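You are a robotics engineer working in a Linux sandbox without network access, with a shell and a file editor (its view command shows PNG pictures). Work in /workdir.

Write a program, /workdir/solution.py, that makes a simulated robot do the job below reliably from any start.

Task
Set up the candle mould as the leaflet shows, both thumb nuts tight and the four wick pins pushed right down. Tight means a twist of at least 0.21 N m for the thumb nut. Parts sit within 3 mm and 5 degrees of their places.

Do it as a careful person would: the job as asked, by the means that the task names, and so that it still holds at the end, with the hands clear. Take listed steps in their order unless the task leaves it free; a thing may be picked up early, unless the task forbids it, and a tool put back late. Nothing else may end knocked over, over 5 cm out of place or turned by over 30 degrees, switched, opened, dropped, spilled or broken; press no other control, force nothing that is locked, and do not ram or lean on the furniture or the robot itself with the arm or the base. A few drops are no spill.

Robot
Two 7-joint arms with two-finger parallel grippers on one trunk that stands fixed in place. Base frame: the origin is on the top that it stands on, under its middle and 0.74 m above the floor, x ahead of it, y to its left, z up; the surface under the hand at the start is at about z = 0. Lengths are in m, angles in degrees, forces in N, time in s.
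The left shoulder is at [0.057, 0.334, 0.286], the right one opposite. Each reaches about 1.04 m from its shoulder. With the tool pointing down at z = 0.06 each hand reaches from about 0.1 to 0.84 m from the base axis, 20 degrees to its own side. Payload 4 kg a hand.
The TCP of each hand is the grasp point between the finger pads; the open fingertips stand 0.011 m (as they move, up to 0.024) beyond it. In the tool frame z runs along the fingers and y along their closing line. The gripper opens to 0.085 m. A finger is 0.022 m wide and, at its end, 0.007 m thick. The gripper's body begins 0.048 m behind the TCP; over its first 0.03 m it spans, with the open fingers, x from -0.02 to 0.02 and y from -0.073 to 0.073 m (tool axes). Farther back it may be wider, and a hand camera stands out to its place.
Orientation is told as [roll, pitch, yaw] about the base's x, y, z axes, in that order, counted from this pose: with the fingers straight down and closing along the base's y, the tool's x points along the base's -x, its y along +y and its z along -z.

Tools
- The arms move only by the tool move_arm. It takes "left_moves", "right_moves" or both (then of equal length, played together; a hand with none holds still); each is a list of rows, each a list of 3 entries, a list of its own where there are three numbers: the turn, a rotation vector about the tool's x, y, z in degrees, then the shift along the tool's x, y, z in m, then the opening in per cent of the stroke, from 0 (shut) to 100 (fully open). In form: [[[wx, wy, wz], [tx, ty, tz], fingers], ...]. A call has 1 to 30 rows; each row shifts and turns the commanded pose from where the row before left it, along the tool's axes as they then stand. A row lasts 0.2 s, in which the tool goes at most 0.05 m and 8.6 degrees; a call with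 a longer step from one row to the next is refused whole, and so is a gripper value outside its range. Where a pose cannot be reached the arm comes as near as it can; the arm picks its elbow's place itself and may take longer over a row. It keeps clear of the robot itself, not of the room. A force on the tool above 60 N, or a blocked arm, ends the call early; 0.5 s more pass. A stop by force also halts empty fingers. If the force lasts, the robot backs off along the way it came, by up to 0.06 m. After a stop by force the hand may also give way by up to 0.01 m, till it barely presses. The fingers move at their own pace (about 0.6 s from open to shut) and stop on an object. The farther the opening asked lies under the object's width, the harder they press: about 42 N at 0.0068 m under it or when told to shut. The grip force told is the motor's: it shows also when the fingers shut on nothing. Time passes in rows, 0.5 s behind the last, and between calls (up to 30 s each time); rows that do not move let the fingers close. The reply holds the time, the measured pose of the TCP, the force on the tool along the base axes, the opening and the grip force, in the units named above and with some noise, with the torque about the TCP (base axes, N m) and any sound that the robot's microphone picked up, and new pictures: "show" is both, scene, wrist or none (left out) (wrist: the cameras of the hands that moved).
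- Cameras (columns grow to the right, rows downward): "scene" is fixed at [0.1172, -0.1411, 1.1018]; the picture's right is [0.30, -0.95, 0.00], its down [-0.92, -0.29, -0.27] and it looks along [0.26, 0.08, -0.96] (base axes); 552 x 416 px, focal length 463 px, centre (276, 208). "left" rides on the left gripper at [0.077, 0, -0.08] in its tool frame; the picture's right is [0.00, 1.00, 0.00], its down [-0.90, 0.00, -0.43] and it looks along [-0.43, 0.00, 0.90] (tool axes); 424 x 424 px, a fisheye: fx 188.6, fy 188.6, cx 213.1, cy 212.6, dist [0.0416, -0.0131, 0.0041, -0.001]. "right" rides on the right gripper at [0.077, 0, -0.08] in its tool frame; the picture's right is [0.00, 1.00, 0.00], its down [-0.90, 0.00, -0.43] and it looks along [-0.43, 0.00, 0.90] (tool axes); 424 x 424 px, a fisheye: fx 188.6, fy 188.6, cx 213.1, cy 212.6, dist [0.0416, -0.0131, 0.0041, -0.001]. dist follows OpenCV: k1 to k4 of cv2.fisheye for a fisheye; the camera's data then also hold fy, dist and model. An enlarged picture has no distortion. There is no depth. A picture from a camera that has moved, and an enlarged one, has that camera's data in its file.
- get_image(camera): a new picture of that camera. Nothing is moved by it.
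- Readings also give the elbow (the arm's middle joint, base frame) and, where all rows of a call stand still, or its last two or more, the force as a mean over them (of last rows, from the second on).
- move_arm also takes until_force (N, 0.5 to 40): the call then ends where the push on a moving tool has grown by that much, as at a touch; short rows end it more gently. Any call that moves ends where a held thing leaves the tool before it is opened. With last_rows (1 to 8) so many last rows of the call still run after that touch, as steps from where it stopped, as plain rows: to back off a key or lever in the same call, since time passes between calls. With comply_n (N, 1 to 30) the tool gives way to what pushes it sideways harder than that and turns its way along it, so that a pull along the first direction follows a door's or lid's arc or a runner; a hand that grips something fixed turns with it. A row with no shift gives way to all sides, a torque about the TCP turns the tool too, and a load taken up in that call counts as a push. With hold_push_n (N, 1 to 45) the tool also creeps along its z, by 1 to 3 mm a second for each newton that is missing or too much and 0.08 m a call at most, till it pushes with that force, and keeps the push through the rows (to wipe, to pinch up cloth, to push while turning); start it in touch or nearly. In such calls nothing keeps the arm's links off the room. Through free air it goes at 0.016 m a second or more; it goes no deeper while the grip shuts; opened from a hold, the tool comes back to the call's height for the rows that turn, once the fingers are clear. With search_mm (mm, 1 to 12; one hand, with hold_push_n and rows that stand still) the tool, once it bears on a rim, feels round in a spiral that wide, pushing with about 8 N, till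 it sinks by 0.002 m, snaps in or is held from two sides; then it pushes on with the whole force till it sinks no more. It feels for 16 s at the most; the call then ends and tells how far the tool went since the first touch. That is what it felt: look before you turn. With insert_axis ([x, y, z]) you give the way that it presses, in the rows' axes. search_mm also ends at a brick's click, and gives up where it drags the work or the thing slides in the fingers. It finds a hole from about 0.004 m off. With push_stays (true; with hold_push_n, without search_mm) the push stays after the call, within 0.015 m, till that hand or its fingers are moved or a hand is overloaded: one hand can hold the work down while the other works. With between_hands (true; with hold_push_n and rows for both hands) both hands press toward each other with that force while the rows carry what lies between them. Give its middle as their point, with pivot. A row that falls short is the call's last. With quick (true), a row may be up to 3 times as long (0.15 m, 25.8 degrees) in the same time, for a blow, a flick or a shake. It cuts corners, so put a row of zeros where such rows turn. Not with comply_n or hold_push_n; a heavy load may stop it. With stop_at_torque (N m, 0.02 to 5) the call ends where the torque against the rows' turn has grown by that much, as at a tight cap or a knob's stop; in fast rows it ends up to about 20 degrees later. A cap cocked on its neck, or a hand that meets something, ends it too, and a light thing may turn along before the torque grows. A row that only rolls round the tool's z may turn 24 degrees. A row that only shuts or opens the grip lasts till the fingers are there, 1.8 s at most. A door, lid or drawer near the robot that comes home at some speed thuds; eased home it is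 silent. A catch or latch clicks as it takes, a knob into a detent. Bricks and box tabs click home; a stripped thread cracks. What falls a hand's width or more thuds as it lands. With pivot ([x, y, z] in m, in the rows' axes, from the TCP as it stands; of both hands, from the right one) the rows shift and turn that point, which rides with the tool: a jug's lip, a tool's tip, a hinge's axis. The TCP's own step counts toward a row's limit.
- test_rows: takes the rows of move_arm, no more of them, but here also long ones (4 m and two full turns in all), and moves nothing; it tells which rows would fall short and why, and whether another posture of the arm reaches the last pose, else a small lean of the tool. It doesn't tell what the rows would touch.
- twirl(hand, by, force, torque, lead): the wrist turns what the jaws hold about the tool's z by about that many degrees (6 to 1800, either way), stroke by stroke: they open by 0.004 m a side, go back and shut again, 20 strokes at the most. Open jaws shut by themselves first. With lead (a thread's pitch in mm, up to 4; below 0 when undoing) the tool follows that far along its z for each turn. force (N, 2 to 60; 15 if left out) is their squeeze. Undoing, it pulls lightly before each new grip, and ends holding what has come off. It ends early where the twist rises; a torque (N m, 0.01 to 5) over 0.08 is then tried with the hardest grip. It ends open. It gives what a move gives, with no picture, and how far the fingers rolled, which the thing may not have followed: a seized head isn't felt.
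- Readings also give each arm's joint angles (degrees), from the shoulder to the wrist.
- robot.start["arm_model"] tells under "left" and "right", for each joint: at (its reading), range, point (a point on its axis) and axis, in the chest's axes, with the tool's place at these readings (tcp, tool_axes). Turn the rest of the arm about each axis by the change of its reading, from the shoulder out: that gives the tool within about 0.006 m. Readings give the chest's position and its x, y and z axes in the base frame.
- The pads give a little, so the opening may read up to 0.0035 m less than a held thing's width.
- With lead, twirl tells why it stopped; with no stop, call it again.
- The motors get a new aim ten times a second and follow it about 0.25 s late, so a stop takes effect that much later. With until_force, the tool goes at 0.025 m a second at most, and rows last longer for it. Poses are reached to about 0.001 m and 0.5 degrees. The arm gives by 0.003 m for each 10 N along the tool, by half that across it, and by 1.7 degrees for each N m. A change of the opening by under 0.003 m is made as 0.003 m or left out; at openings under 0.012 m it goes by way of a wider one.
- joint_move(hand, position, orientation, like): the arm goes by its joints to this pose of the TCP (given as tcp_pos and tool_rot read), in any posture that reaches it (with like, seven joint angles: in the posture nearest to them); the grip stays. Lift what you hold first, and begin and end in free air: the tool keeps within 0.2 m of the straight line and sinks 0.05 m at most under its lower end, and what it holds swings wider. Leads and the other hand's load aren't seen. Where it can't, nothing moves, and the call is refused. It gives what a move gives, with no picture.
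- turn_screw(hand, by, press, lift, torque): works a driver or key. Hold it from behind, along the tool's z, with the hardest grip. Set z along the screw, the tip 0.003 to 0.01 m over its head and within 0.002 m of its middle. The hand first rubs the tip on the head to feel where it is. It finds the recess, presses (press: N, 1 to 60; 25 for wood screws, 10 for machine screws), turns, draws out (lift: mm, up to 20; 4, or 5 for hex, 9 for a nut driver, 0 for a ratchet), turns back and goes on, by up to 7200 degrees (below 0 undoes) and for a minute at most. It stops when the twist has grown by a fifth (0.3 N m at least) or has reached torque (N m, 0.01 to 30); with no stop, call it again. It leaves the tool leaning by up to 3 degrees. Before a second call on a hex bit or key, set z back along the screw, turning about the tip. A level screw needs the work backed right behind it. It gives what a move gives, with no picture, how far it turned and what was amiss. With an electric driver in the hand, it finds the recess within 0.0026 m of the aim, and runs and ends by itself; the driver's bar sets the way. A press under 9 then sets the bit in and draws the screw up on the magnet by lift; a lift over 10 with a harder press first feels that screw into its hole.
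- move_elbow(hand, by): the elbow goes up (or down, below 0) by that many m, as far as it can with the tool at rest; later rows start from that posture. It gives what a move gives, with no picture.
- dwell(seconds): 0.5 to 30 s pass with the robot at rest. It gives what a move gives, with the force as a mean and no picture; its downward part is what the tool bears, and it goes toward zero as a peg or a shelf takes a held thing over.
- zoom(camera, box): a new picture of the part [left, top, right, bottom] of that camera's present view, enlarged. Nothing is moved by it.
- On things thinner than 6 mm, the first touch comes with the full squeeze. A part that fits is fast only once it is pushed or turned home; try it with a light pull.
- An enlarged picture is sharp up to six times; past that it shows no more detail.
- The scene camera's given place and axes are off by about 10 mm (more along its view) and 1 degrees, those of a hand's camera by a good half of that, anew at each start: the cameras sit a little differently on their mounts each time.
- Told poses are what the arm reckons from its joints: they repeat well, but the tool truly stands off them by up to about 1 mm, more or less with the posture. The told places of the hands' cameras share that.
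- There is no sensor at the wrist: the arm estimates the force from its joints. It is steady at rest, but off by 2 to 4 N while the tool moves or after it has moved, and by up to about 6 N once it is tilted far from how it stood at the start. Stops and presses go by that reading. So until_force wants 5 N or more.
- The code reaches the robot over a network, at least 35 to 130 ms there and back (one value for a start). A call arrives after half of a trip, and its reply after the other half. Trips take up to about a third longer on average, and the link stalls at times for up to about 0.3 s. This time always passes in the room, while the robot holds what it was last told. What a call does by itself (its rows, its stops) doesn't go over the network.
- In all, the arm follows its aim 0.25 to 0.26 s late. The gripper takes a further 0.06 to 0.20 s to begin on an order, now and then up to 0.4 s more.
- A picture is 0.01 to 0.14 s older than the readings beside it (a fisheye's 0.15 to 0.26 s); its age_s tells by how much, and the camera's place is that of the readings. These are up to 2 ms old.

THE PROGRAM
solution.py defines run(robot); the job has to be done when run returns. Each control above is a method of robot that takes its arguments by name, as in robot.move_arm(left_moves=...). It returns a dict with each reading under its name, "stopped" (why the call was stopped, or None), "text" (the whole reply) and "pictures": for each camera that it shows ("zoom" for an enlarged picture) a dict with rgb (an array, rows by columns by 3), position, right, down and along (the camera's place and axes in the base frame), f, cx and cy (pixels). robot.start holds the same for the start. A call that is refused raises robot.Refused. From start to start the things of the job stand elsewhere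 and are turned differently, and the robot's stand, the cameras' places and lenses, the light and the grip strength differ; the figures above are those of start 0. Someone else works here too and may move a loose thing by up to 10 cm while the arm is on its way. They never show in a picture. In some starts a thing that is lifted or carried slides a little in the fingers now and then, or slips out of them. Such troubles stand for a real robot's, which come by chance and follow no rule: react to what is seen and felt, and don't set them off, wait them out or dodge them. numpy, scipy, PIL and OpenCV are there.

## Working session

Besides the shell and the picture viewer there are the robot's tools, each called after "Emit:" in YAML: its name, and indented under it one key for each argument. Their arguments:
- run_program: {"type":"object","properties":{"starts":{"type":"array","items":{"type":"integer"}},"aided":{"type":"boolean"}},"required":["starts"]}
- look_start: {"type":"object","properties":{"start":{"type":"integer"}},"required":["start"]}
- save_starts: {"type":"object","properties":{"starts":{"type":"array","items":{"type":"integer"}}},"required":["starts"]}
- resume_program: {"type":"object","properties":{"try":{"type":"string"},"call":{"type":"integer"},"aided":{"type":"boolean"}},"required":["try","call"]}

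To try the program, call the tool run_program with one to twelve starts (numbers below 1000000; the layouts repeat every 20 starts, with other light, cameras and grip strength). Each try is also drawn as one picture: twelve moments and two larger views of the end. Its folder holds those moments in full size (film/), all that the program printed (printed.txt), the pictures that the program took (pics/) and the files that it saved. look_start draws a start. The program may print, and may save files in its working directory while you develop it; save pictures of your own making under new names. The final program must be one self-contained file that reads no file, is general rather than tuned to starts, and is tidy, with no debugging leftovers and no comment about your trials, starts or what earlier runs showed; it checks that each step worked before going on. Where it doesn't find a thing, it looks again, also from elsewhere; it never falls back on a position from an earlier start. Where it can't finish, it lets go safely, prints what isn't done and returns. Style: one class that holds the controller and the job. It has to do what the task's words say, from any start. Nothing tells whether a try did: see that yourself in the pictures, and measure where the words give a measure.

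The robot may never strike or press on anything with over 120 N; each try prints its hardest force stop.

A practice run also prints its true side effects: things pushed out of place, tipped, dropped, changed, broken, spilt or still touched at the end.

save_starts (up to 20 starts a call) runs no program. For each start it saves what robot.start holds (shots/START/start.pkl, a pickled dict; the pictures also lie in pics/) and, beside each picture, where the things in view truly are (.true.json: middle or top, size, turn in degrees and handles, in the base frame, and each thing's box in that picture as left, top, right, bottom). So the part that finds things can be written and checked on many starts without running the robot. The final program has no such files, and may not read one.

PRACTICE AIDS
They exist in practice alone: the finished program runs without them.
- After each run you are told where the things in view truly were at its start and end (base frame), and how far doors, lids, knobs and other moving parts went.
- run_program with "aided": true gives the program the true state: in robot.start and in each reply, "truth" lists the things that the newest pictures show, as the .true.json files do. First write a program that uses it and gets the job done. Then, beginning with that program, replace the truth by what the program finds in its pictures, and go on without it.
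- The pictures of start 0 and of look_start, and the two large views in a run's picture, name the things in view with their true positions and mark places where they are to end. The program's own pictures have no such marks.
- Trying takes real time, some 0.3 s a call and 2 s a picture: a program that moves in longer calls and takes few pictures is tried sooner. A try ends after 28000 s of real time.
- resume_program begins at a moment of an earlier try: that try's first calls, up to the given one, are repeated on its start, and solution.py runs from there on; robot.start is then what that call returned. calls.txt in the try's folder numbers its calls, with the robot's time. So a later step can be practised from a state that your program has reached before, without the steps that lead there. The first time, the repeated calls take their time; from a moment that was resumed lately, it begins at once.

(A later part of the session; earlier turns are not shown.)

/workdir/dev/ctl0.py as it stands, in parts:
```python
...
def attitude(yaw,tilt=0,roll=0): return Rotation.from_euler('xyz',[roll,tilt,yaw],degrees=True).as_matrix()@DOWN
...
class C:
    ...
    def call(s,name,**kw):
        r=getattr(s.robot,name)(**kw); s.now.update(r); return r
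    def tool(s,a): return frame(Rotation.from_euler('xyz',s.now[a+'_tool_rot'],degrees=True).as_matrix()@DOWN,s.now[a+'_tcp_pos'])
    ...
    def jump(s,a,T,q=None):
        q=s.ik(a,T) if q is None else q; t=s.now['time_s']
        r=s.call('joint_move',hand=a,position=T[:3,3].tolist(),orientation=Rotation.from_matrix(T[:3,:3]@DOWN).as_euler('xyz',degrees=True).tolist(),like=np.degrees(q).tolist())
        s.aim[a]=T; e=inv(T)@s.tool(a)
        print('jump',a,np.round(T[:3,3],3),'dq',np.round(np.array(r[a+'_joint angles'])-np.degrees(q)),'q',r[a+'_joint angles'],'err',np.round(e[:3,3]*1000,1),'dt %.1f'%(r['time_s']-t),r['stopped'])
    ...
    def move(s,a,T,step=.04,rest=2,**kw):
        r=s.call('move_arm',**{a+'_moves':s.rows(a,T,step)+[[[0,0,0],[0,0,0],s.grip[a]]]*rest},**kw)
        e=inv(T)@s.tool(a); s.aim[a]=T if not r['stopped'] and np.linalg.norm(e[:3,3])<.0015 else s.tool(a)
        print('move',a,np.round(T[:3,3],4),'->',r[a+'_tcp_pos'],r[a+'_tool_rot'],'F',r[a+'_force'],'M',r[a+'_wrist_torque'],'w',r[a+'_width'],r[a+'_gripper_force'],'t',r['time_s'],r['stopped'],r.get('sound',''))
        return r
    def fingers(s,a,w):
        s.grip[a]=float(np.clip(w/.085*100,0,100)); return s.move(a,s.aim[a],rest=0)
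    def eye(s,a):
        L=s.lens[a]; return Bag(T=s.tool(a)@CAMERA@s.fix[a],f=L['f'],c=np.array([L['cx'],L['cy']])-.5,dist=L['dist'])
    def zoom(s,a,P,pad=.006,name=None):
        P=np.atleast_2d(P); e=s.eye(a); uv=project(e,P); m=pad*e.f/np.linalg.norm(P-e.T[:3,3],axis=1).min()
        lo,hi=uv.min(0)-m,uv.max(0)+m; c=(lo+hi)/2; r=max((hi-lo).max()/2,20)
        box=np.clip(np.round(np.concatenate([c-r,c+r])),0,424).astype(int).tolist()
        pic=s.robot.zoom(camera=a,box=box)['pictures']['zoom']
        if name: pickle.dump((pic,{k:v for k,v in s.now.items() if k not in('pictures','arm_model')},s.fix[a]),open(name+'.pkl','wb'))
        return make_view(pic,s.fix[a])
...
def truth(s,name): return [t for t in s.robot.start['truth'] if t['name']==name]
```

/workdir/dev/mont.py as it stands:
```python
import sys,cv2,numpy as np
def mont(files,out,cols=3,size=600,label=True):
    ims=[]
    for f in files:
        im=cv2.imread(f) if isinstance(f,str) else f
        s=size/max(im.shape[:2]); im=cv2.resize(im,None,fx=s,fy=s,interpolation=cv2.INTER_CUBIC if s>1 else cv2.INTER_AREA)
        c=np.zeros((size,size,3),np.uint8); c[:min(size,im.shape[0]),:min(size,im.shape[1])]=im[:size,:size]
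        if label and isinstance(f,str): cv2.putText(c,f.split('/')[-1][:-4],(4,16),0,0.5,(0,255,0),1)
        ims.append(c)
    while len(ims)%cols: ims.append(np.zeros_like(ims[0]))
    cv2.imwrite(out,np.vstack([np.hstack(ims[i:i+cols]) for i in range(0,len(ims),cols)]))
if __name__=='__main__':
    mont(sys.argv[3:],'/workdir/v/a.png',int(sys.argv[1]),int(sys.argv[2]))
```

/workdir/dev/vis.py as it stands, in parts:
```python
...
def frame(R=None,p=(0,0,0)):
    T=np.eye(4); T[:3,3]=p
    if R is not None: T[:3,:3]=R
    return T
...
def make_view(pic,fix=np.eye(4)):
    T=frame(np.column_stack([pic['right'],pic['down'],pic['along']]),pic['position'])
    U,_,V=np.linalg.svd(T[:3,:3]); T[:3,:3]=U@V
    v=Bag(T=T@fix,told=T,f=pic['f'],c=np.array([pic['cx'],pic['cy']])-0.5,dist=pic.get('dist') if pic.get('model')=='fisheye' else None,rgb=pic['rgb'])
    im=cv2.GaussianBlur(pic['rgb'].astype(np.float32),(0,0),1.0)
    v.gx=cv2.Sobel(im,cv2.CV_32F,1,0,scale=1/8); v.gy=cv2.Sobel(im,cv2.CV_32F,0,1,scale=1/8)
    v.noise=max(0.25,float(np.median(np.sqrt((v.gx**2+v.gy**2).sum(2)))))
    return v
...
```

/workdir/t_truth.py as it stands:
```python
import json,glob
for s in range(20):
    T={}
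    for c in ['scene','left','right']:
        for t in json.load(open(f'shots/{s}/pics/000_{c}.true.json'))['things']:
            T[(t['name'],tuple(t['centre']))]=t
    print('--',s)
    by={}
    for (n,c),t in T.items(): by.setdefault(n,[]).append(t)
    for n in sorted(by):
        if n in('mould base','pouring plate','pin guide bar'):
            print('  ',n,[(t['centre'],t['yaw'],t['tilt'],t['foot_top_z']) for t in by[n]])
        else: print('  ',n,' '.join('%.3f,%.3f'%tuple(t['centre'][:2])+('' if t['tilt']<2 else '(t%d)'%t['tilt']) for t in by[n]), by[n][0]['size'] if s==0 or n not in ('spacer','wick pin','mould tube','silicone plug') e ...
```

```bash
cd /workdir; cat > dev/ex1.py <<'E'
def run(robot):
    s=C(robot)
    def show(r): print('   ',r['text'][:0],[l for l in r['text'].split('\n') if not l.startswith(('left_','right_','chest','time_s'))][:6])
    def at(p,yaw,tilt=0,z=None):
        p=np.array(p,float)
        if z is not None: p[2]=z
        return frame(attitude(yaw,tilt),p)
    def snap(a,name,P=None,pad=.06):
        s.zoom(a,s.tool(a)[:3,3]+.02*s.tool(a)[:3,2] if P is None else P,pad,name)
    def go(a,p,yaw,tilt=0,z=.26): s.jump(a,at(p,yaw,tilt,z))
    def dw(a): r=s.call('dwell',seconds=.5); print('  dwell',r[a+'_tcp_pos'],r[a+'_force'],r[a+'_width'])
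    B=truth(s,'mould base')[0]; c=np.array(B['centre']); c[2]=0; by=B['yaw']; u=np.array([np.cos(np.radians(by)),np.sin(np.radians(by)),0])
    a='left'
    s.jump('right',at([.3,-.5,.3],-60))
    plugs=[t['centre'] for t in truth(s,'silicone plug')]; tubes=[t['centre'] for t in truth(s,'mould tube')]
    plugs.sort(key=lambda p:-p[0]); print(plugs,tubes)
    for k,(p,x,y0,t0,y1) in enumerate(zip(plugs,(-.09,-.03,.03,.09),(20,60,60,60),(0,0,0,0),(by-45,by,by,by-45))):
        try:
            s.fingers(a,.055); go(a,p,y0,t0); s.move(a,at(p,y0,t0,.0385)); s.fingers(a,.026); s.move(a,at(p,y0,t0,.26))
            if k==0: snap(a,'plugheld')
            q=c+u*x; go(a,q,y1); s.move(a,at(q,y1,0,.065)); snap(a,f'plughover{k}'); dw(a)
            show(s.move(a,at(q,y1,0,.042),step=.003,until_force=8)); dw(a)
            show(s.move(a,at(q,y1,0,.035),step=.003,until_force=20)); dw(a); snap(a,f'plugin{k}')
            if k==1: s.move(a,s.aim[a]@frame(None,[0,0,-.006]),step=.002); dw(a); s.move(a,s.aim[a]@frame(None,[0,0,.005]),step=.002)
            s.fingers(a,.045); s.move(a,at(q,y1,0,.26))
        except Exception as e: print('fail',repr(e)); return
    for k,(p,x) in enumerate(zip(tubes,(-.09,-.03,.03,.09))):
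        s.fingers(a,.062); y0=30; go(a,p,y0); s.move(a,at(p,y0,0,.083)); s.fingers(a,.033); s.move(a,at(p,y0,0,.29))
        if k==0: snap(a,'tubeheld')
        q=c+u*x; y1=by; go(a,q,y1,0,.29); s.move(a,at(q,y1,0,.135)); snap(a,f'tubehover{k}',q+[0,0,.04]); dw(a)
        show(s.move(a,at(q,y1,0,.10),step=.003,until_force=8)); dw(a)
        show(s.move(a,at(q,y1,0,.09),step=.003,until_force=20)); dw(a)
        show(s.move(a,at(q,y1,0,.09),step=.003,until_force=15)); dw(a); snap(a,f'tubein{k}',q+[0,0,.04])
        if k==1: s.move(a,s.aim[a]@frame(None,[0,0,-.012]),step=.002); dw(a); s.move(a,s.aim[a]@frame(None,[0,0,.012]),step=.002)
        s.fingers(a,.055); s.move(a,at(q,y1,0,.29))
    s.jump(a,at([.3,.45,.3],60))
E
(echo "import pickle,time"; cat dev/vis.py dev/ctl0.py dev/ex1.py) > solution.py
```

```text
(no output)
```

Emit:
run_program:
  starts: [14]
  aided: true

```text
start 14: the program ran to its end; ended at 262 s after 146 calls; force stops 0; side effects: none; picture: runs/007_start14/film.png
truly, at the start (base frame, m): mould base middle [0.388, -0.049, 0.083], turned 86.0 degrees; silicone plug middle [0.186, 0.076, 0.013], turned 60.0 degrees; mould tube middle [0.453, 0.255, 0.045], turned -154.0 degrees; wick pin middle [0.441, -0.292, 0.084], turned -90.0 degrees; silicone plug middle [0.151, 0.248, 0.013], turned -56.0 degrees; mould tube middle [0.314, 0.253, 0.045], turned -87.0 degrees; wick pin middle [0.441, -0.331, 0.084], turned -90.0 degrees; silicone plug middle [0.112, 0.014, 0.013], turned -48.0 degrees; mould tube middle [0.455, 0.172, 0.045], turned -64.0 degrees; wick pin middle [0.441, -0.37, 0.084], turned -90.0 degrees; silicone plug middle [0.517, 0.338, 0.013], turned -85.0 degrees; mould tube middle [0.236, 0.356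, 0.045], turned 95.0 degrees; wick pin middle [0.441, -0.409, 0.084], turned -90.0 degrees; pouring plate middle [0.255, -0.05, 0.019], turned -90.0 degrees; pin guide bar middle [0.475, -0.05, 0.017], turned -90.0 degrees; spacer middle [0.447, -0.495, 0.01], turned -56.0 degrees
truly, at the end (base frame, m): mould base middle [0.387, -0.049, 0.083], turned 86.0 degrees; silicone plug middle [0.386, -0.078, 0.025], turned 88.0 degrees; mould tube middle [0.382, -0.139, 0.071], turned -109.0 degrees; wick pin middle [0.441, -0.292, 0.084], turned -90.0 degrees; silicone plug middle [0.151, 0.248, 0.013], turned -56.0 degrees; mould tube middle [0.386, -0.078, 0.071], turned -30.0 degrees; wick pin middle [0.441, -0.331, 0.084], turned -90.0 degrees; silicone plug middle [0.394, 0.041, 0.025], turned -66.0 degrees; mould tube middle [0.39, -0.019, 0.057], turned -8.0 degrees; wick pin middle [0.441, -0.37, 0.084], turned -90.0 degrees; silicone plug middle [0.382, -0.139, 0.025], turned -66.0 degrees; mould tube middle [0.236, 0.356, 0.045], turned 95.0 degrees; wick pin middle [0.441, -0.409, 0.084], turned -90.0 degrees; pouring plate middle [0.255, -0.05, 0.019], turned -90.0 degrees; pin guide bar middle [0.475, -0.05, 0.017], turned -90.0 degrees; spacer middle [0.447, -0.495, 0.01], turned -56.0 degrees
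0.08] w 0.0553 0.1 t 220.1 None 
move left [ 0.3901 -0.0191  0.29  ] -> [0.39, -0.0183, 0.283] [-0.1, -0.2, 86.0] F [1.2, -0.7, 0.6] M [-0.04, 0.33, 0.06] w 0.0553 0.1 t 222.1 None 
move left [ 0.39   -0.0183  0.283 ] -> [0.39, -0.0183, 0.2829] [-0.1, -0.2, 86.0] F [1.1, -0.7, 0.7] M [-0.03, 0.34, 0.05] w 0.0623 0.1 t 223.1 None 
jump left [0.236 0.356 0.26 ] dq [ 2. -0.  1.  0.  0. -0. -1.] q [-7.2, -15.7, 1.3, 128.4, 0.3, 67.1, 158.2] err [0.2 0.2 0. ] dt 6.4 None
move left [0.236 0.356 0.083] -> [0.2363, 0.3558, 0.139] [-0.1, 0.1, 30.1] F [0.3, 0.8, 1.3] M [-0.21, 0.28, 0.22] w 0.0623 0.0 t 231.2 None 
move left [0.2363 0.3558 0.139 ] -> [0.2363, 0.3558, 0.139] [-0.1, 0.1, 30.1] F [0.3, 0.9, 1.3] M [-0.21, 0.27, 0.21] w 0.0333 0.1 t 232.4 None 
move left [0.236 0.356 0.29 ] -> [0.2359, 0.3561, 0.2898] [-0.1, 0.0, 30.1] F [0.2, -0.4, -0.3] M [-0.1, 0.31, 0.03] w 0.0333 0.1 t 234.2 None 
jump left [0.394 0.041 0.29 ] dq [-1.  0. -1. -0.  0.  0. -0.] q [40.1, 19.4, -0.9, 86.0, 0.3, 74.7, 52.9] err [ 0.1 -0.   0.3] dt 6.1 None
move left [0.3943 0.0408 0.135 ] -> [0.3941, 0.0406, 0.1346] [0.1, -0.1, 86.1] F [0.4, -0.3, 1.2] M [-0.09, 0.16, 0.06] w 0.0333 0.1 t 242.1 None 
  dwell [0.3942, 0.0405, 0.1349] [0.4, -0.2, 1.2] 0.0333
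move left [0.3943 0.0408 0.1   ] -> [0.3941, 0.0407, 0.0996] [0.1, -0.1, 86.1] F [0.7, 0.2, 1.9] M [-0.08, 0.26, -0.01] w 0.0333 0.1 t 246.7 None 
     ["left joints allow a turn about the tool's z of: [180.0, -290.0]"]
  dwell [0.3942, 0.0406, 0.0998] [0.7, 0.2, 1.9] 0.0333
move left [0.3943 0.0408 0.09  ] -> [0.3943, 0.0407, 0.09] [0.1, -0.1, 86.1] F [1.8, 0.9, 1.1] M [-0.21, 0.38, 0.09] w 0.0333 0.0 t 249.6 None 
     ["left joints allow a turn about the tool's z of: [180.0, -290.0]"]
  dwell [0.3944, 0.0406, 0.0901] [1.7, 0.8, 1.1] 0.0333
move left [0.3943 0.0408 0.09  ] -> [0.3944, 0.0406, 0.0901] [0.1, -0.1, 86.1] F [1.8, 0.7, 1.1] M [-0.2, 0.36, 0.1] w 0.0333 0.1 t 251.8 None 
     ["left joints allow a turn about the tool's z of: [180.0, -290.0]"]
  dwell [0.3944, 0.0407, 0.0901] [1.7, 0.9, 1.1] 0.0333
move left [0.3943 0.0408 0.09  ] -> [0.3944, 0.0407, 0.0901] [0.0, -0.1, 86.1] F [1.8, 0.8, 1.1] M [-0.18, 0.37, 0.1] w 0.0553 0.0 t 254.2 None 
move left [0.3943 0.0408 0.29  ] -> [0.3943, 0.0406, 0.2901] [0.0, -0.1, 86.1] F [1.2, -0.4, 0.5] M [-0.14, 0.37, -0.17] w 0.0553 0.0 t 256.2 None 
jump left [0.3  0.45 0.3 ] dq [ 5. -0.  4.  0.  0. -0. -0.] q [-22.3, -4.5, 4.4, 112.3, 0.1, 72.0, 146.7] err [-0.1 -0.2  0.4] dt 5.5 None
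```

```bash
cd /workdir; grep -v "joints allow" runs/007_start14/printed.txt | cut -c1-330 | sed 's/move left//' | head -120 | awk 'NR<=34 || (NR>=66 && NR<=112)'
```

```text
jump right [ 0.3 -0.5  0.3] dq [12. -0. 12.  0.  0.  0.  0.] q [-24.0, -0.8, 11.5, 108.8, 0.1, 72.1, 155.7] err [-0.6 -0.4  0.4] dt 7.1 None
[[0.517, 0.338, 0.013], [0.186, 0.076, 0.013], [0.151, 0.248, 0.013], [0.112, 0.014, 0.013]] [[0.453, 0.255, 0.045], [0.314, 0.253, 0.045], [0.455, 0.172, 0.045], [0.236, 0.356, 0.045]]
 [0.4449 0.1164 0.2971] -> [0.4449, 0.1164, 0.2971] [0.1, 0.0, 0.0] F [0.0, 0.0, 0.1] M [-0.01, -0.02, 0.01] w 0.0553 0.0 t 8.3 None 
jump left [0.517 0.338 0.26 ] dq [-1. -0. -1.  0.  0. -0. -0.] q [-2.1, 22.4, -1.2, 87.1, 0.4, 70.4, 161.1] err [ 0.1  0.4 -0.1] dt 2.4 None
 [0.517  0.338  0.0385] -> [0.516, 0.3385, 0.0385] [-0.1, 0.0, 19.8] F [1.0, 0.0, 0.9] M [-0.25, 0.33, 0.16] w 0.0553 0.1 t 12.8 None 
 [0.517  0.338  0.0385] -> [0.5162, 0.3385, 0.0387] [0.0, 0.0, 19.8] F [0.2, 0.9, 0.4] M [-0.3, 0.27, 0.03] w 0.0319 20.2 t 14.6 None 
 [0.517 0.338 0.26 ] -> [0.5166, 0.338, 0.2603] [0.0, 0.0, 19.8] F [0.3, -0.5, 0.6] M [-0.12, 0.22, -0.06] w 0.0319 20.7 t 16.8 None 
jump left [ 0.382 -0.139  0.26 ] dq [ 0. -0.  1.  0. -1. -0.  1.] q [55.6, 37.8, 0.6, 61.2, -0.5, 81.0, 84.1] err [ 0.3 -0.   0.1] dt 4.8 None
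 [ 0.3817 -0.1388  0.065 ] -> [0.3816, -0.138, 0.0647] [0.0, 0.1, 40.8] F [0.3, 0.5, -0.8] M [-0.11, 0.13, 0.02] w 0.0319 20.8 t 23.6 None 
  dwell [0.3817, -0.1382, 0.065] [0.4, 0.5, -0.7] 0.0319
 [ 0.3817 -0.1388  0.042 ] -> [0.3819, -0.1388, 0.0524] [-0.1, 0.1, 40.8] F [0.4, 0.7, 0.2] M [-0.29, 0.16, 0.06] w 0.0319 21.0 t 26.9 stopped in row 7 (left hand): the force on the tool changed by as much as was asked; the commanded pose now lies on the row's line, as far along as the tool got 
  dwell [0.382, -0.1389, 0.0524] [0.5, 0.7, 0.2] 0.0319
 [ 0.3817 -0.1388  0.035 ] -> [0.3816, -0.1395, 0.05] [0.3, -0.1, 41.3] F [-0.1, 0.4, -0.2] M [-0.22, 0.09, 0.04] w 0.0319 20.4 t 29.8 stopped in row 6 (left hand): the force on the tool changed by as much as was asked; the commanded pose now lies on the row's line, as far along as the tool got 
  dwell [0.3817, -0.1384, 0.05] [0.1, 0.1, 0.0] 0.0319
 [ 0.3816 -0.1395  0.05  ] -> [0.3818, -0.1384, 0.05] [0.3, -0.1, 41.3] F [0.4, 0.3, 0.3] M [-0.22, 0.17, -0.09] w 0.0452 0.1 t 32.1 None 
 [ 0.3817 -0.1388  0.26  ] -> [0.381, -0.1376, 0.26] [-0.2, -0.1, 41.0] F [1.3, -0.8, -0.1] M [-0.09, 0.2, -0.01] w 0.0452 0.0 t 34.4 None 
 [ 0.3817 -0.1388  0.26  ] -> [0.3811, -0.1376, 0.2598] [-0.2, -0.1, 41.0] F [1.4, -0.9, 0.0] M [-0.09, 0.21, -0.03] w 0.0553 0.0 t 35.3 None 
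jump left [0.186 0.076 0.26 ] dq [-2. -0. -2. -0.  0. -0. -0.] q [61.2, 0.1, -2.4, 115.7, 0.3, 64.1, 56.3] err [ 0.2 -0.4  0.1] dt 3.2 None
 [0.186  0.076  0.0385] -> [0.1862, 0.0759, 0.0385] [-0.1, 0.0, 60.0] F [2.3, 0.4, -0.1] M [-0.22, 0.49, -0.06] w 0.0553 0.1 t 40.7 None 
 [0.186  0.076  0.0385] -> [0.1862, 0.0759, 0.0386] [-0.1, 0.0, 60.0] F [2.2, 0.4, -0.1] M [-0.25, 0.5, -0.11] w 0.0329 20.8 t 42.3 None 
 [0.186 0.076 0.26 ] -> [0.1853, 0.0766, 0.2603] [-0.1, 0.0, 60.0] F [2.4, 0.0, -0.8] M [-0.01, 0.45, 0.11] w 0.0329 21.0 t 44.5 None 
jump left [ 0.386 -0.079  0.26 ] dq [-1. -0. -2.  0.  1. -0. -1.] q [50.1, 31.2, -1.7, 72.9, 0.7, 75.9, 42.1] err [-0.2 -0.8 -0.2] dt 2.7 None
 [ 0.3859 -0.0789  0.065 ] -> [0.3859, -0.0789, 0.0648] [0.1, 0.2, 86.1] F [1.5, 0.5, 0.3] M [-0.16, 0.34, 0.06] w 0.0329 20.9 t 49.2 None 
  dwell [0.386, -0.0789, 0.065] [1.4, 0.6, 0.2] 0.0329
 [ 0.3859 -0.0789  0.042 ] -> [0.3862, -0.079, 0.0505] [0.1, 0.2, 86.1] F [1.4, 0.2, 0.4] M [-0.09, 0.23, 0.21] w 0.0329 20.6 t 52.6 stopped in row 8 (left hand): the force on the tool changed by as much as was asked; the commanded pose now lies on the row's line, as far along as the tool got 
  dwell [0.3862, -0.079, 0.0505] [1.6, 0.0, -0.1] 0.0329
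 [ 0.3859 -0.0789  0.035 ] -> [0.3859, -0.0793, 0.0489] [0.0, -0.2, 86.0] F [0.4, 0.0, 0.5] M [-0.31, 0.23, 0.0] w 0.0329 20.9 t 55.5 stopped in row 6 (left hand): the force on the tool changed by as much as was asked; the commanded pose now lies on the row's line, as far along as the tool got 
  dwell [0.3858, -0.0791, 0.0489] [0.3, 0.2, 0.4] 0.0329
 [ 0.3859 -0.0793  0.0549] -> [0.3856, -0.0791, 0.0544] [0.0, -0.3, 86.1] F [0.9, 0.3, 0.3] M [-0.24, 0.29, -0.06] w 0.0329 20.8 t 58.3 None 
  dwell [0.3856, -0.079, 0.0552] [1.2, 0.5, 0.3] 0.0329
 [ 0.3859 -0.0793  0.0499] -> [0.3858, -0.0791, 0.05] [0.0, -0.3, 86.1] F [1.1, 0.4, 0.4] M [-0.07, 0.3, 0.06] w 0.0329 20.6 t 61.0 None 
 [ 0.3859 -0.0793  0.0499] -> [0.3859, -0.0791, 0.05] [0.0, -0.3, 86.1] F [1.2, 0.4, 0.7] M [-0.06, 0.29, 0.06] w 0.0452 0.1 t 62.0 None 
 [ 0.3859 -0.0789  0.26  ] -> [0.385, -0.0784, 0.2597] [-0.2, -0.1, 86.0] F [0.3, 0.0, 0.0] M [-0.29, 0.14, 0.04] w 0.0452 0.1 t 64.2 None 
 [ 0.3859 -0.0789  0.26  ] -> [0.385, -0.0784, 0.2595] [-0.2, -0.1, 86.0] F [0.2, -0.1, -0.1] M [-0.27, 0.13, 0.01] w 0.0553 0.0 t 65.4 None 
 [0.453 0.255 0.29 ] -> [0.4525, 0.255, 0.2903] [0.0, 0.1, 30.1] F [1.2, -0.6, -2.0] M [-0.03, 0.27, -0.15] w 0.0395 19.9 t 125.1 None 
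jump left [ 0.382 -0.139  0.29 ] dq [-0.  0. -0. -0.  0.  0.  0.] q [55.4, 37.4, -0.1, 56.4, 0.1, 86.3, 38.6] err [-0.  -0.4  0.5] dt 6.0 None
 [ 0.3817 -0.1388  0.135 ] -> [0.3813, -0.1386, 0.1344] [0.0, -0.1, 85.9] F [1.6, -0.5, -0.5] M [-0.21, 0.34, 0.06] w 0.0395 19.8 t 132.9 None 
  dwell [0.3814, -0.1387, 0.1345] [1.6, -0.5, -0.4] 0.0395
 [ 0.3817 -0.1388  0.1   ] -> [0.3822, -0.1392, 0.109] [0.0, -0.1, 85.9] F [0.4, 1.0, 0.7] M [-0.26, 0.09, 0.02] w 0.0391 19.4 t 137.1 stopped in row 12 (left hand): the force on the tool changed by as much as was asked; the commanded pose now lies on the row's line, as far along as the tool got 
  dwell [0.3822, -0.1393, 0.109] [0.4, 1.0, 0.6] 0.0391
 [ 0.3817 -0.1388  0.09  ] -> [0.3821, -0.1401, 0.0983] [-0.4, 0.5, 85.9] F [0.2, 1.5, 11.6] M [-0.18, 0.16, 0.11] w 0.0384 20.0 t 141.1 None 
  dwell [0.3821, -0.1401, 0.0983] [0.2, 1.4, 11.5] 0.0384
 [ 0.3817 -0.1388  0.09  ] -> [0.3822, -0.14, 0.0918] [-0.2, 0.1, 85.9] F [0.7, 1.0, 14.1] M [-0.27, 0.04, 0.04] w 0.0384 20.2 t 143.8 None 
  dwell [0.3822, -0.1399, 0.0918] [0.7, 1.0, 14.1] 0.0384
 [ 0.3822 -0.14    0.0918] -> [0.382, -0.1396, 0.0917] [-0.2, 0.1, 86.0] F [0.5, 1.4, 0.9] M [-0.29, 0.13, 0.06] w 0.0553 0.2 t 146.4 None 
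 [ 0.3817 -0.1388  0.29  ] -> [0.3819, -0.1371, 0.28] [0.7, -0.5, 86.5] F [1.9, 0.9, 0.1] M [-0.31, 0.57, -0.08] w 0.0553 0.0 t 148.4 None 
 [ 0.3819 -0.1371  0.28  ] -> [0.3819, -0.1371, 0.2798] [0.7, -0.5, 86.5] F [1.8, 0.9, 0.2] M [-0.31, 0.56, -0.08] w 0.0623 0.1 t 149.4 None 
jump left [0.314 0.253 0.26 ] dq [ 2. -0.  2.  0.  0. -0. -0.] q [18.3, -2.6, 1.6, 118.3, 0.1, 64.1, 133.1] err [-0.   0.2 -0.2] dt 5.6 None
 [0.314 0.253 0.083] -> [0.3138, 0.2535, 0.0824] [0.0, -0.1, 30.1] F [0.5, 0.4, 0.8] M [-0.2, 0.32, 0.09] w 0.0623 0.0 t 157.0 None 
 [0.314 0.253 0.083] -> [0.314, 0.2529, 0.0834] [0.1, -0.1, 30.1] F [0.8, 0.4, 3.3] M [-0.28, 0.43, 0.03] w 0.0401 20.9 t 158.7 None 
 [0.314 0.253 0.29 ] -> [0.3142, 0.2535, 0.2901] [0.0, -0.1, 30.1] F [0.8, 0.4, -1.8] M [-0.23, 0.07, -0.03] w 0.0401 20.4 t 160.9 None 
jump left [ 0.386 -0.079  0.29 ] dq [-0. -0. -0. -0. -0.  0. -0.] q [51.2, 30.3, -0.1, 68.7, 0.0, 81.0, 42.6] err [-0.2 -0.3 -0.2] dt 5.3 None
 [ 0.3859 -0.0789  0.135 ] -> [0.3855, -0.0786, 0.1349] [0.0, 0.0, 86.1] F [0.5, -1.2, -0.3] M [0.16, 0.38, -0.04] w 0.0401 20.8 t 168.0 None 
  dwell [0.3856, -0.0787, 0.1351] [0.5, -1.3, -0.3] 0.0401
 [ 0.3859 -0.0789  0.1   ] -> [0.386, -0.0789, 0.1096] [0.0, 0.1, 86.1] F [0.0, 0.0, 0.6] M [-0.11, 0.26, 0.03] w 0.0401 21.1 t 172.2 stopped in row 12 (left hand): the force on the tool changed by as much as was asked; the commanded pose now lies on the row's line, as far along as the tool got 
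  dwell [0.3861, -0.079, 0.1096] [0.0, 0.0, 0.7] 0.0401
 [ 0.3859 -0.0789  0.09  ] -> [0.3859, -0.0808, 0.098] [-0.1, 0.3, 86.0] F [-2.3, 0.5, 14.5] M [0.02, 0.15, 0.25] w 0.0401 20.9 t 175.7 None 
  dwell [0.386, -0.0808, 0.098] [-2.3, 0.5, 14.3] 0.0401
 [ 0.3859 -0.0789  0.09  ] -> [0.3861, -0.0806, 0.091] [-0.3, 0.4, 85.9] F [-2.1, -1.8, 15.0] M [-0.18, 0.14, 0.19] w 0.0401 21.2 t 178.3 None 
  dwell [0.3861, -0.0805, 0.091] [-2.1, -1.8, 15.0] 0.0401
 [ 0.386  -0.0805  0.103 ] -> [0.3854, -0.0765, 0.0936] [0.0, -0.3, 86.0] F [0.4, -0.5, -0.8] M [-0.44, 0.19, 0.05] w 0.0401 20.9 t 181.7 None 
  dwell [0.3855, -0.0767, 0.0936] [0.4, -0.4, -0.8] 0.0401
 [ 0.3854 -0.0764  0.0816] -> [0.3857, -0.0793, 0.0905] [-0.2, -0.1, 85.9] F [-2.6, -0.2, 13.8] M [-0.15, 0.27, -0.15] w 0.0401 21.2 t 185.0 None 
 [ 0.3857 -0.0793  0.0905] -> [0.3858, -0.079, 0.0904] [-0.2, -0.1, 85.9] F [0.7, -1.0, 0.1] M [-0.14, 0.26, -0.12] w 0.0553 0.0 t 186.7 None 
 [ 0.3859 -0.0789  0.29  ] -> [0.3868, -0.0776, 0.2813] [0.1, -0.3, 86.0] F [0.7, 0.0, 0.2] M [-0.01, 0.15, 0.11] w 0.0553 0.0 t 188.7 None 
 [ 0.3868 -0.0776  0.2813] -> [0.3868, -0.0776, 0.2812] [0.1, -0.3, 86.0] F [0.6, 0.0, 0.1] M [0.0, 0.15, 0.1] w 0.0623 0.0 t 189.6 None 
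jump left [0.455 0.172 0.26 ] dq [-3.  0. -4. -0.  1.  0. -1.] q [18.7, 18.7, -4.0, 92.8, 1.3, 68.7, 127.1] err [ 0.1 -0.3 -0.3] dt 5.1 None
 [0.455 0.172 0.083] -> [0.4547, 0.172, 0.0828] [0.1, 0.2, 30.0] F [0.9, 0.3, 0.7] M [-0.29, 0.3, 0.08] w 0.0623 0.0 t 196.7 None 
 [0.455 0.172 0.083] -> [0.4548, 0.172, 0.0829] [0.0, 0.2, 30.0] F [0.9, 0.1, 0.8] M [-0.3, 0.3, 0.07] w 0.0401 20.5 t 198.4 None 
 [0.455 0.172 0.29 ] -> [0.4545, 0.1724, 0.2905] [0.0, 0.1, 30.0] F [1.1, 0.2, -0.5] M [-0.14, 0.17, 0.0] w 0.0401 20.6 t 200.6 None 
jump left [ 0.39  -0.019  0.29 ] dq [ 0. -0.  1. -0. -0.  0.  0.] q [46.8, 24.4, 0.7, 78.3, -0.4, 77.4, 47.9] err [ 0.  -0.2 -0.1] dt 4.8 None
 [ 0.3901 -0.0191  0.135 ] -> [0.3905, -0.0193, 0.1351] [0.1, 0.1, 86.0] F [1.1, -0.4, 0.5] M [-0.22, 0.32, 0.0] w 0.0401 21.1 t 207.2 None 
  dwell [0.3904, -0.0191, 0.1347] [0.9, -0.3, 0.4] 0.0401
 [ 0.3901 -0.0191  0.1   ] -> [0.3902, -0.0191, 0.1001] [0.1, 0.0, 86.0] F [0.3, -0.5, -0.1] M [0.02, 0.31, 0.18] w 0.0401 20.8 t 211.8 None 
  dwell [0.3902, -0.0191, 0.1002] [0.3, -0.4, -0.2] 0.0401
 [ 0.3901 -0.0191  0.09  ] -> [0.3903, -0.0196, 0.0947] [0.0, 0.0, 86.0] F [-1.3, 1.7, 7.9] M [-0.16, 0.31, 0.08] w 0.0401 20.9 t 214.7 None 
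  dwell [0.3903, -0.0196, 0.0947] [-1.4, 1.7, 7.9] 0.0401
 [ 0.3901 -0.0191  0.09  ] -> [0.3903, -0.0194, 0.0926] [0.0, 0.2, 86.0] F [-1.7, 1.7, 14.0] M [-0.22, 0.3, 0.04] w 0.0401 20.7 t 217.2 None 
  dwell [0.3903, -0.0194, 0.0926] [-1.8, 1.7, 14.1] 0.0401
 [ 0.3903 -0.0194  0.0926] -> [0.3901, -0.0192, 0.0925] [0.0, 0.2, 86.0] F [0.8, -0.7, 0.2] M [-0.04, 0.25, -0.08] w 0.0553 0.1 t 220.1 None 
 [ 0.3901 -0.0191  0.29  ] -> [0.39, -0.0183, 0.283] [-0.1, -0.2, 86.0] F [1.2, -0.7, 0.6] M [-0.04, 0.33, 0.06] w 0.0553 0.1 t 222.1 None 
```

View /workdir/runs/007_start14/film.png

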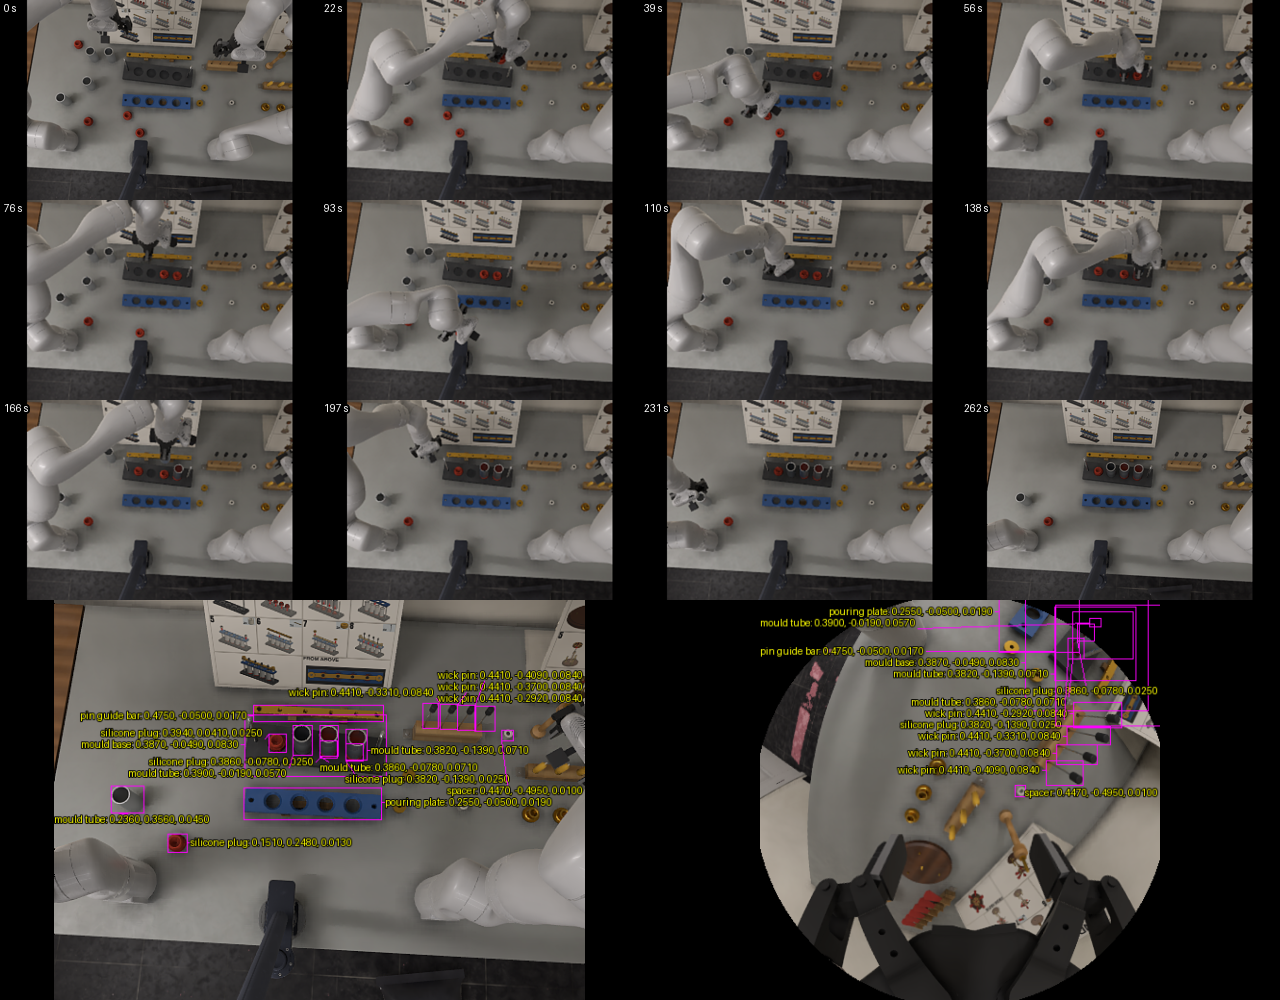

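```bash
cd /workdir
python - <<'E'
import sys,pickle; sys.path.insert(0,'dev')
from vis import *
from mont import mont
ims=[]
for n in('leaf0','leaf1','leaf2'):
    pic,last,fix=pickle.load(open(f'runs/006_start14/{n}.pkl','rb'))
    im=cv2.resize(pic['rgb'][:,:,::-1],None,fx=1.5,fy=1.5,interpolation=cv2.INTER_CUBIC)
    for k in range(0,424,50):
        cv2.putText(im,str(k),(int(k*1.5),10),0,.35,(0,255,0)); cv2.putText(im,str(k),(0,int(k*1.5)),0,.35,(0,255,0))
    ims.append(im)
mont(ims,'v/a.png',3,636)
E
python t_truth.py | cut -c1-200 | tail -58 | grep -v "wick\|guide"
```

```text
   spacer 0.315,-0.381 
-- 13
   mould base [([0.392, 0.076, 0.083], -92.0, 0, [0.0, 0.167])]
   mould tube 0.378,0.389 0.532,0.417 0.268,0.334 0.450,0.455 
   pouring plate [([0.255, 0.05, 0.019], -90.0, 0, [0.012, 0.025])]
   silicone plug 0.170,0.105 0.182,0.350 0.305,0.463 0.345,0.316 
   spacer 0.342,-0.336 
-- 14
   mould base [([0.388, -0.049, 0.083], 86.0, 0, [0.0, 0.167])]
   mould tube 0.453,0.255 0.314,0.253 0.455,0.172 0.236,0.356 
   pouring plate [([0.255, -0.05, 0.019], -90.0, 0, [0.012, 0.025])]
   silicone plug 0.186,0.076 0.151,0.248 0.112,0.014 0.517,0.338 
   spacer 0.447,-0.495 
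-- 15
   mould base [([0.353, 0.11, 0.083], 93.0, 0, [0.0, 0.167])]
   mould tube 0.494,0.460 0.328,0.308 0.346,0.560 0.292,0.463 
   pouring plate [([0.255, 0.15, 0.019], -90.0, 0, [0.012, 0.025])]
   silicone plug 0.145,0.080 0.086,0.249 0.350,0.388 0.449,0.347 
   spacer 0.640,-0.066 
-- 16
   mould base [([0.349, 0.069, 0.083], -87.0, 0, [0.0, 0.167])]
   mould tube 0.368,0.311 0.068,0.222 0.231,0.271 0.492,0.293 
   pouring plate [([0.255, 0.05, 0.019], -90.0, 0, [0.012, 0.025])]
   silicone plug 0.271,0.364 0.634,0.285 0.162,0.035 0.177,0.193 
   spacer 0.431,-0.423 
-- 17
   mould base [([0.273, 0.011, 0.083], -84.0, 0, [0.0, 0.167])]
   mould tube 0.155,0.365 0.076,-0.052 0.382,0.264 0.344,0.383 
   pouring plate [([0.155, 0.0, 0.019], -90.0, 0, [0.012, 0.025])]
   silicone plug 0.057,0.126 0.158,0.228 0.533,0.259 0.294,0.315 
   spacer 0.230,-0.444 
-- 18
   mould base [([0.354, 0.058, 0.083], -89.0, 0, [0.0, 0.167])]
   mould tube 0.161,0.411 0.466,0.347 0.414,0.431 0.255,0.338 
   pouring plate [([0.255, 0.1, 0.019], -90.0, 0, [0.012, 0.025])]
   silicone plug 0.151,0.284 0.341,0.388 0.157,0.008 0.532,0.364 
   spacer 0.538,-0.179 
-- 19
   mould base [([0.346, -0.078, 0.083], 141.0, 0, [0.0, 0.167])]
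   mould tube 0.106,-0.010 0.179,0.080 0.210,0.145 0.010,0.101 
   pouring plate [([0.3, -0.427, 0.007], -62.0, 0, [0.0, 0.013])]
   silicone plug 0.197,-0.237 0.342,0.249 0.161,-0.069 0.126,-0.139 
   spacer 0.497,-0.261 
```

View /workdir/v/a.png

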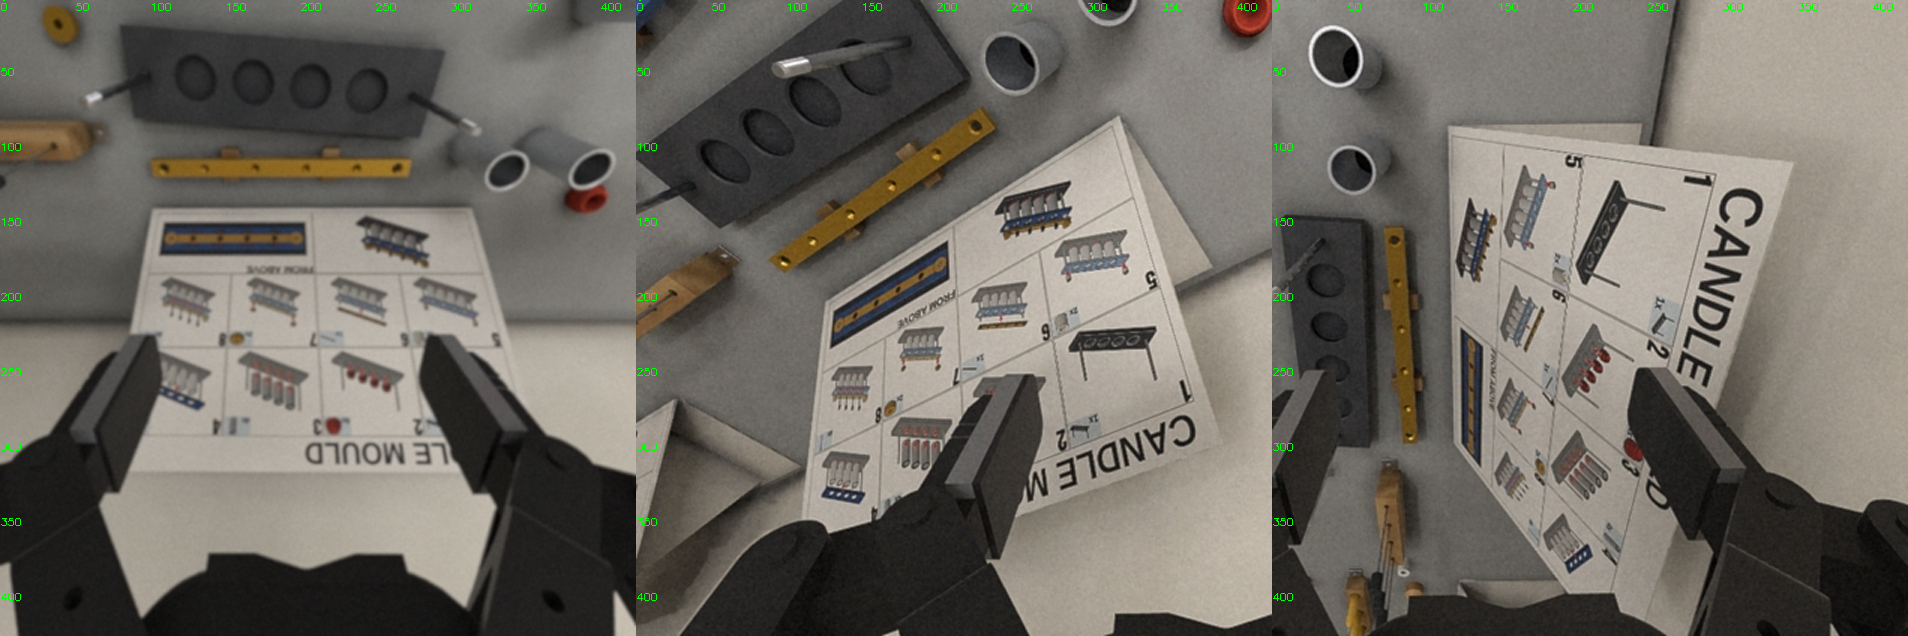

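```bash
cd /workdir; python - <<'E'
import sys,pickle; sys.path.insert(0,'dev')
from vis import *
np.set_printoptions(precision=4,suppress=True)
V={}
for n in('leaf0','leaf1','leaf2'):
    pic,last,fix=pickle.load(open(f'runs/006_start14/{n}.pkl','rb')); V[n[-1]]=make_view(pic,fix)
def ray(v,x,y): 
    d=v.T[:3,:3]@np.append((np.array([x,y])/1.5-.5-v.c)/v.f,1); return v.T[:3,3],d/np.linalg.norm(d)
def hit(v,x,y,z=0): o,d=ray(v,x,y); return o+d*(z-o[2])/d[2]
print(hit(V['0'],152,208),hit(V['0'],475,208),hit(V['1'],1120-636,116),hit(V['1'],826-636,300),hit(V['2'],1449-1272,126),hit(V['2'],1454-1272,442))
print('back',hit(V['1'],1214-636,266),hit(V['2'],1641-1272,123),'wall',hit(V['2'],1665-1272,60),hit(V['0'],50,321))
rs=[ray(V['1'],1222-636,446),ray(V['2'],1795-1272,162)]
A=sum(np.eye(3)-np.outer(d,d) for o,d in rs); b=sum((np.eye(3)-np.outer(d,d))@o for o,d in rs); p=np.linalg.solve(A,b); print(p)
o,d=ray(V['2'],1795-1272,162); print(o+d*(0.145-o[1])/d[1])
o,d=ray(V['0'],313,472); print(o+d*(p[0]-o[0])/d[0])
E
```

```text
[ 0.5371 -0.2227  0.    ] [ 0.5382  0.2079 -0.    ] [0.5344 0.1997 0.    ] [ 0.5372 -0.223   0.    ] [0.5327 0.2015 0.    ] [ 0.5371 -0.2174  0.    ]
back [0.7253 0.2036 0.    ] [0.7235 0.2049 0.    ] wall [0.7356 0.2597 0.    ] [ 0.7454 -0.4381  0.    ]
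[0.6797 0.2038 0.2679]
[ 1.0277  0.145  -0.1752]
[ 0.6797 -0.022   0.2679]
```

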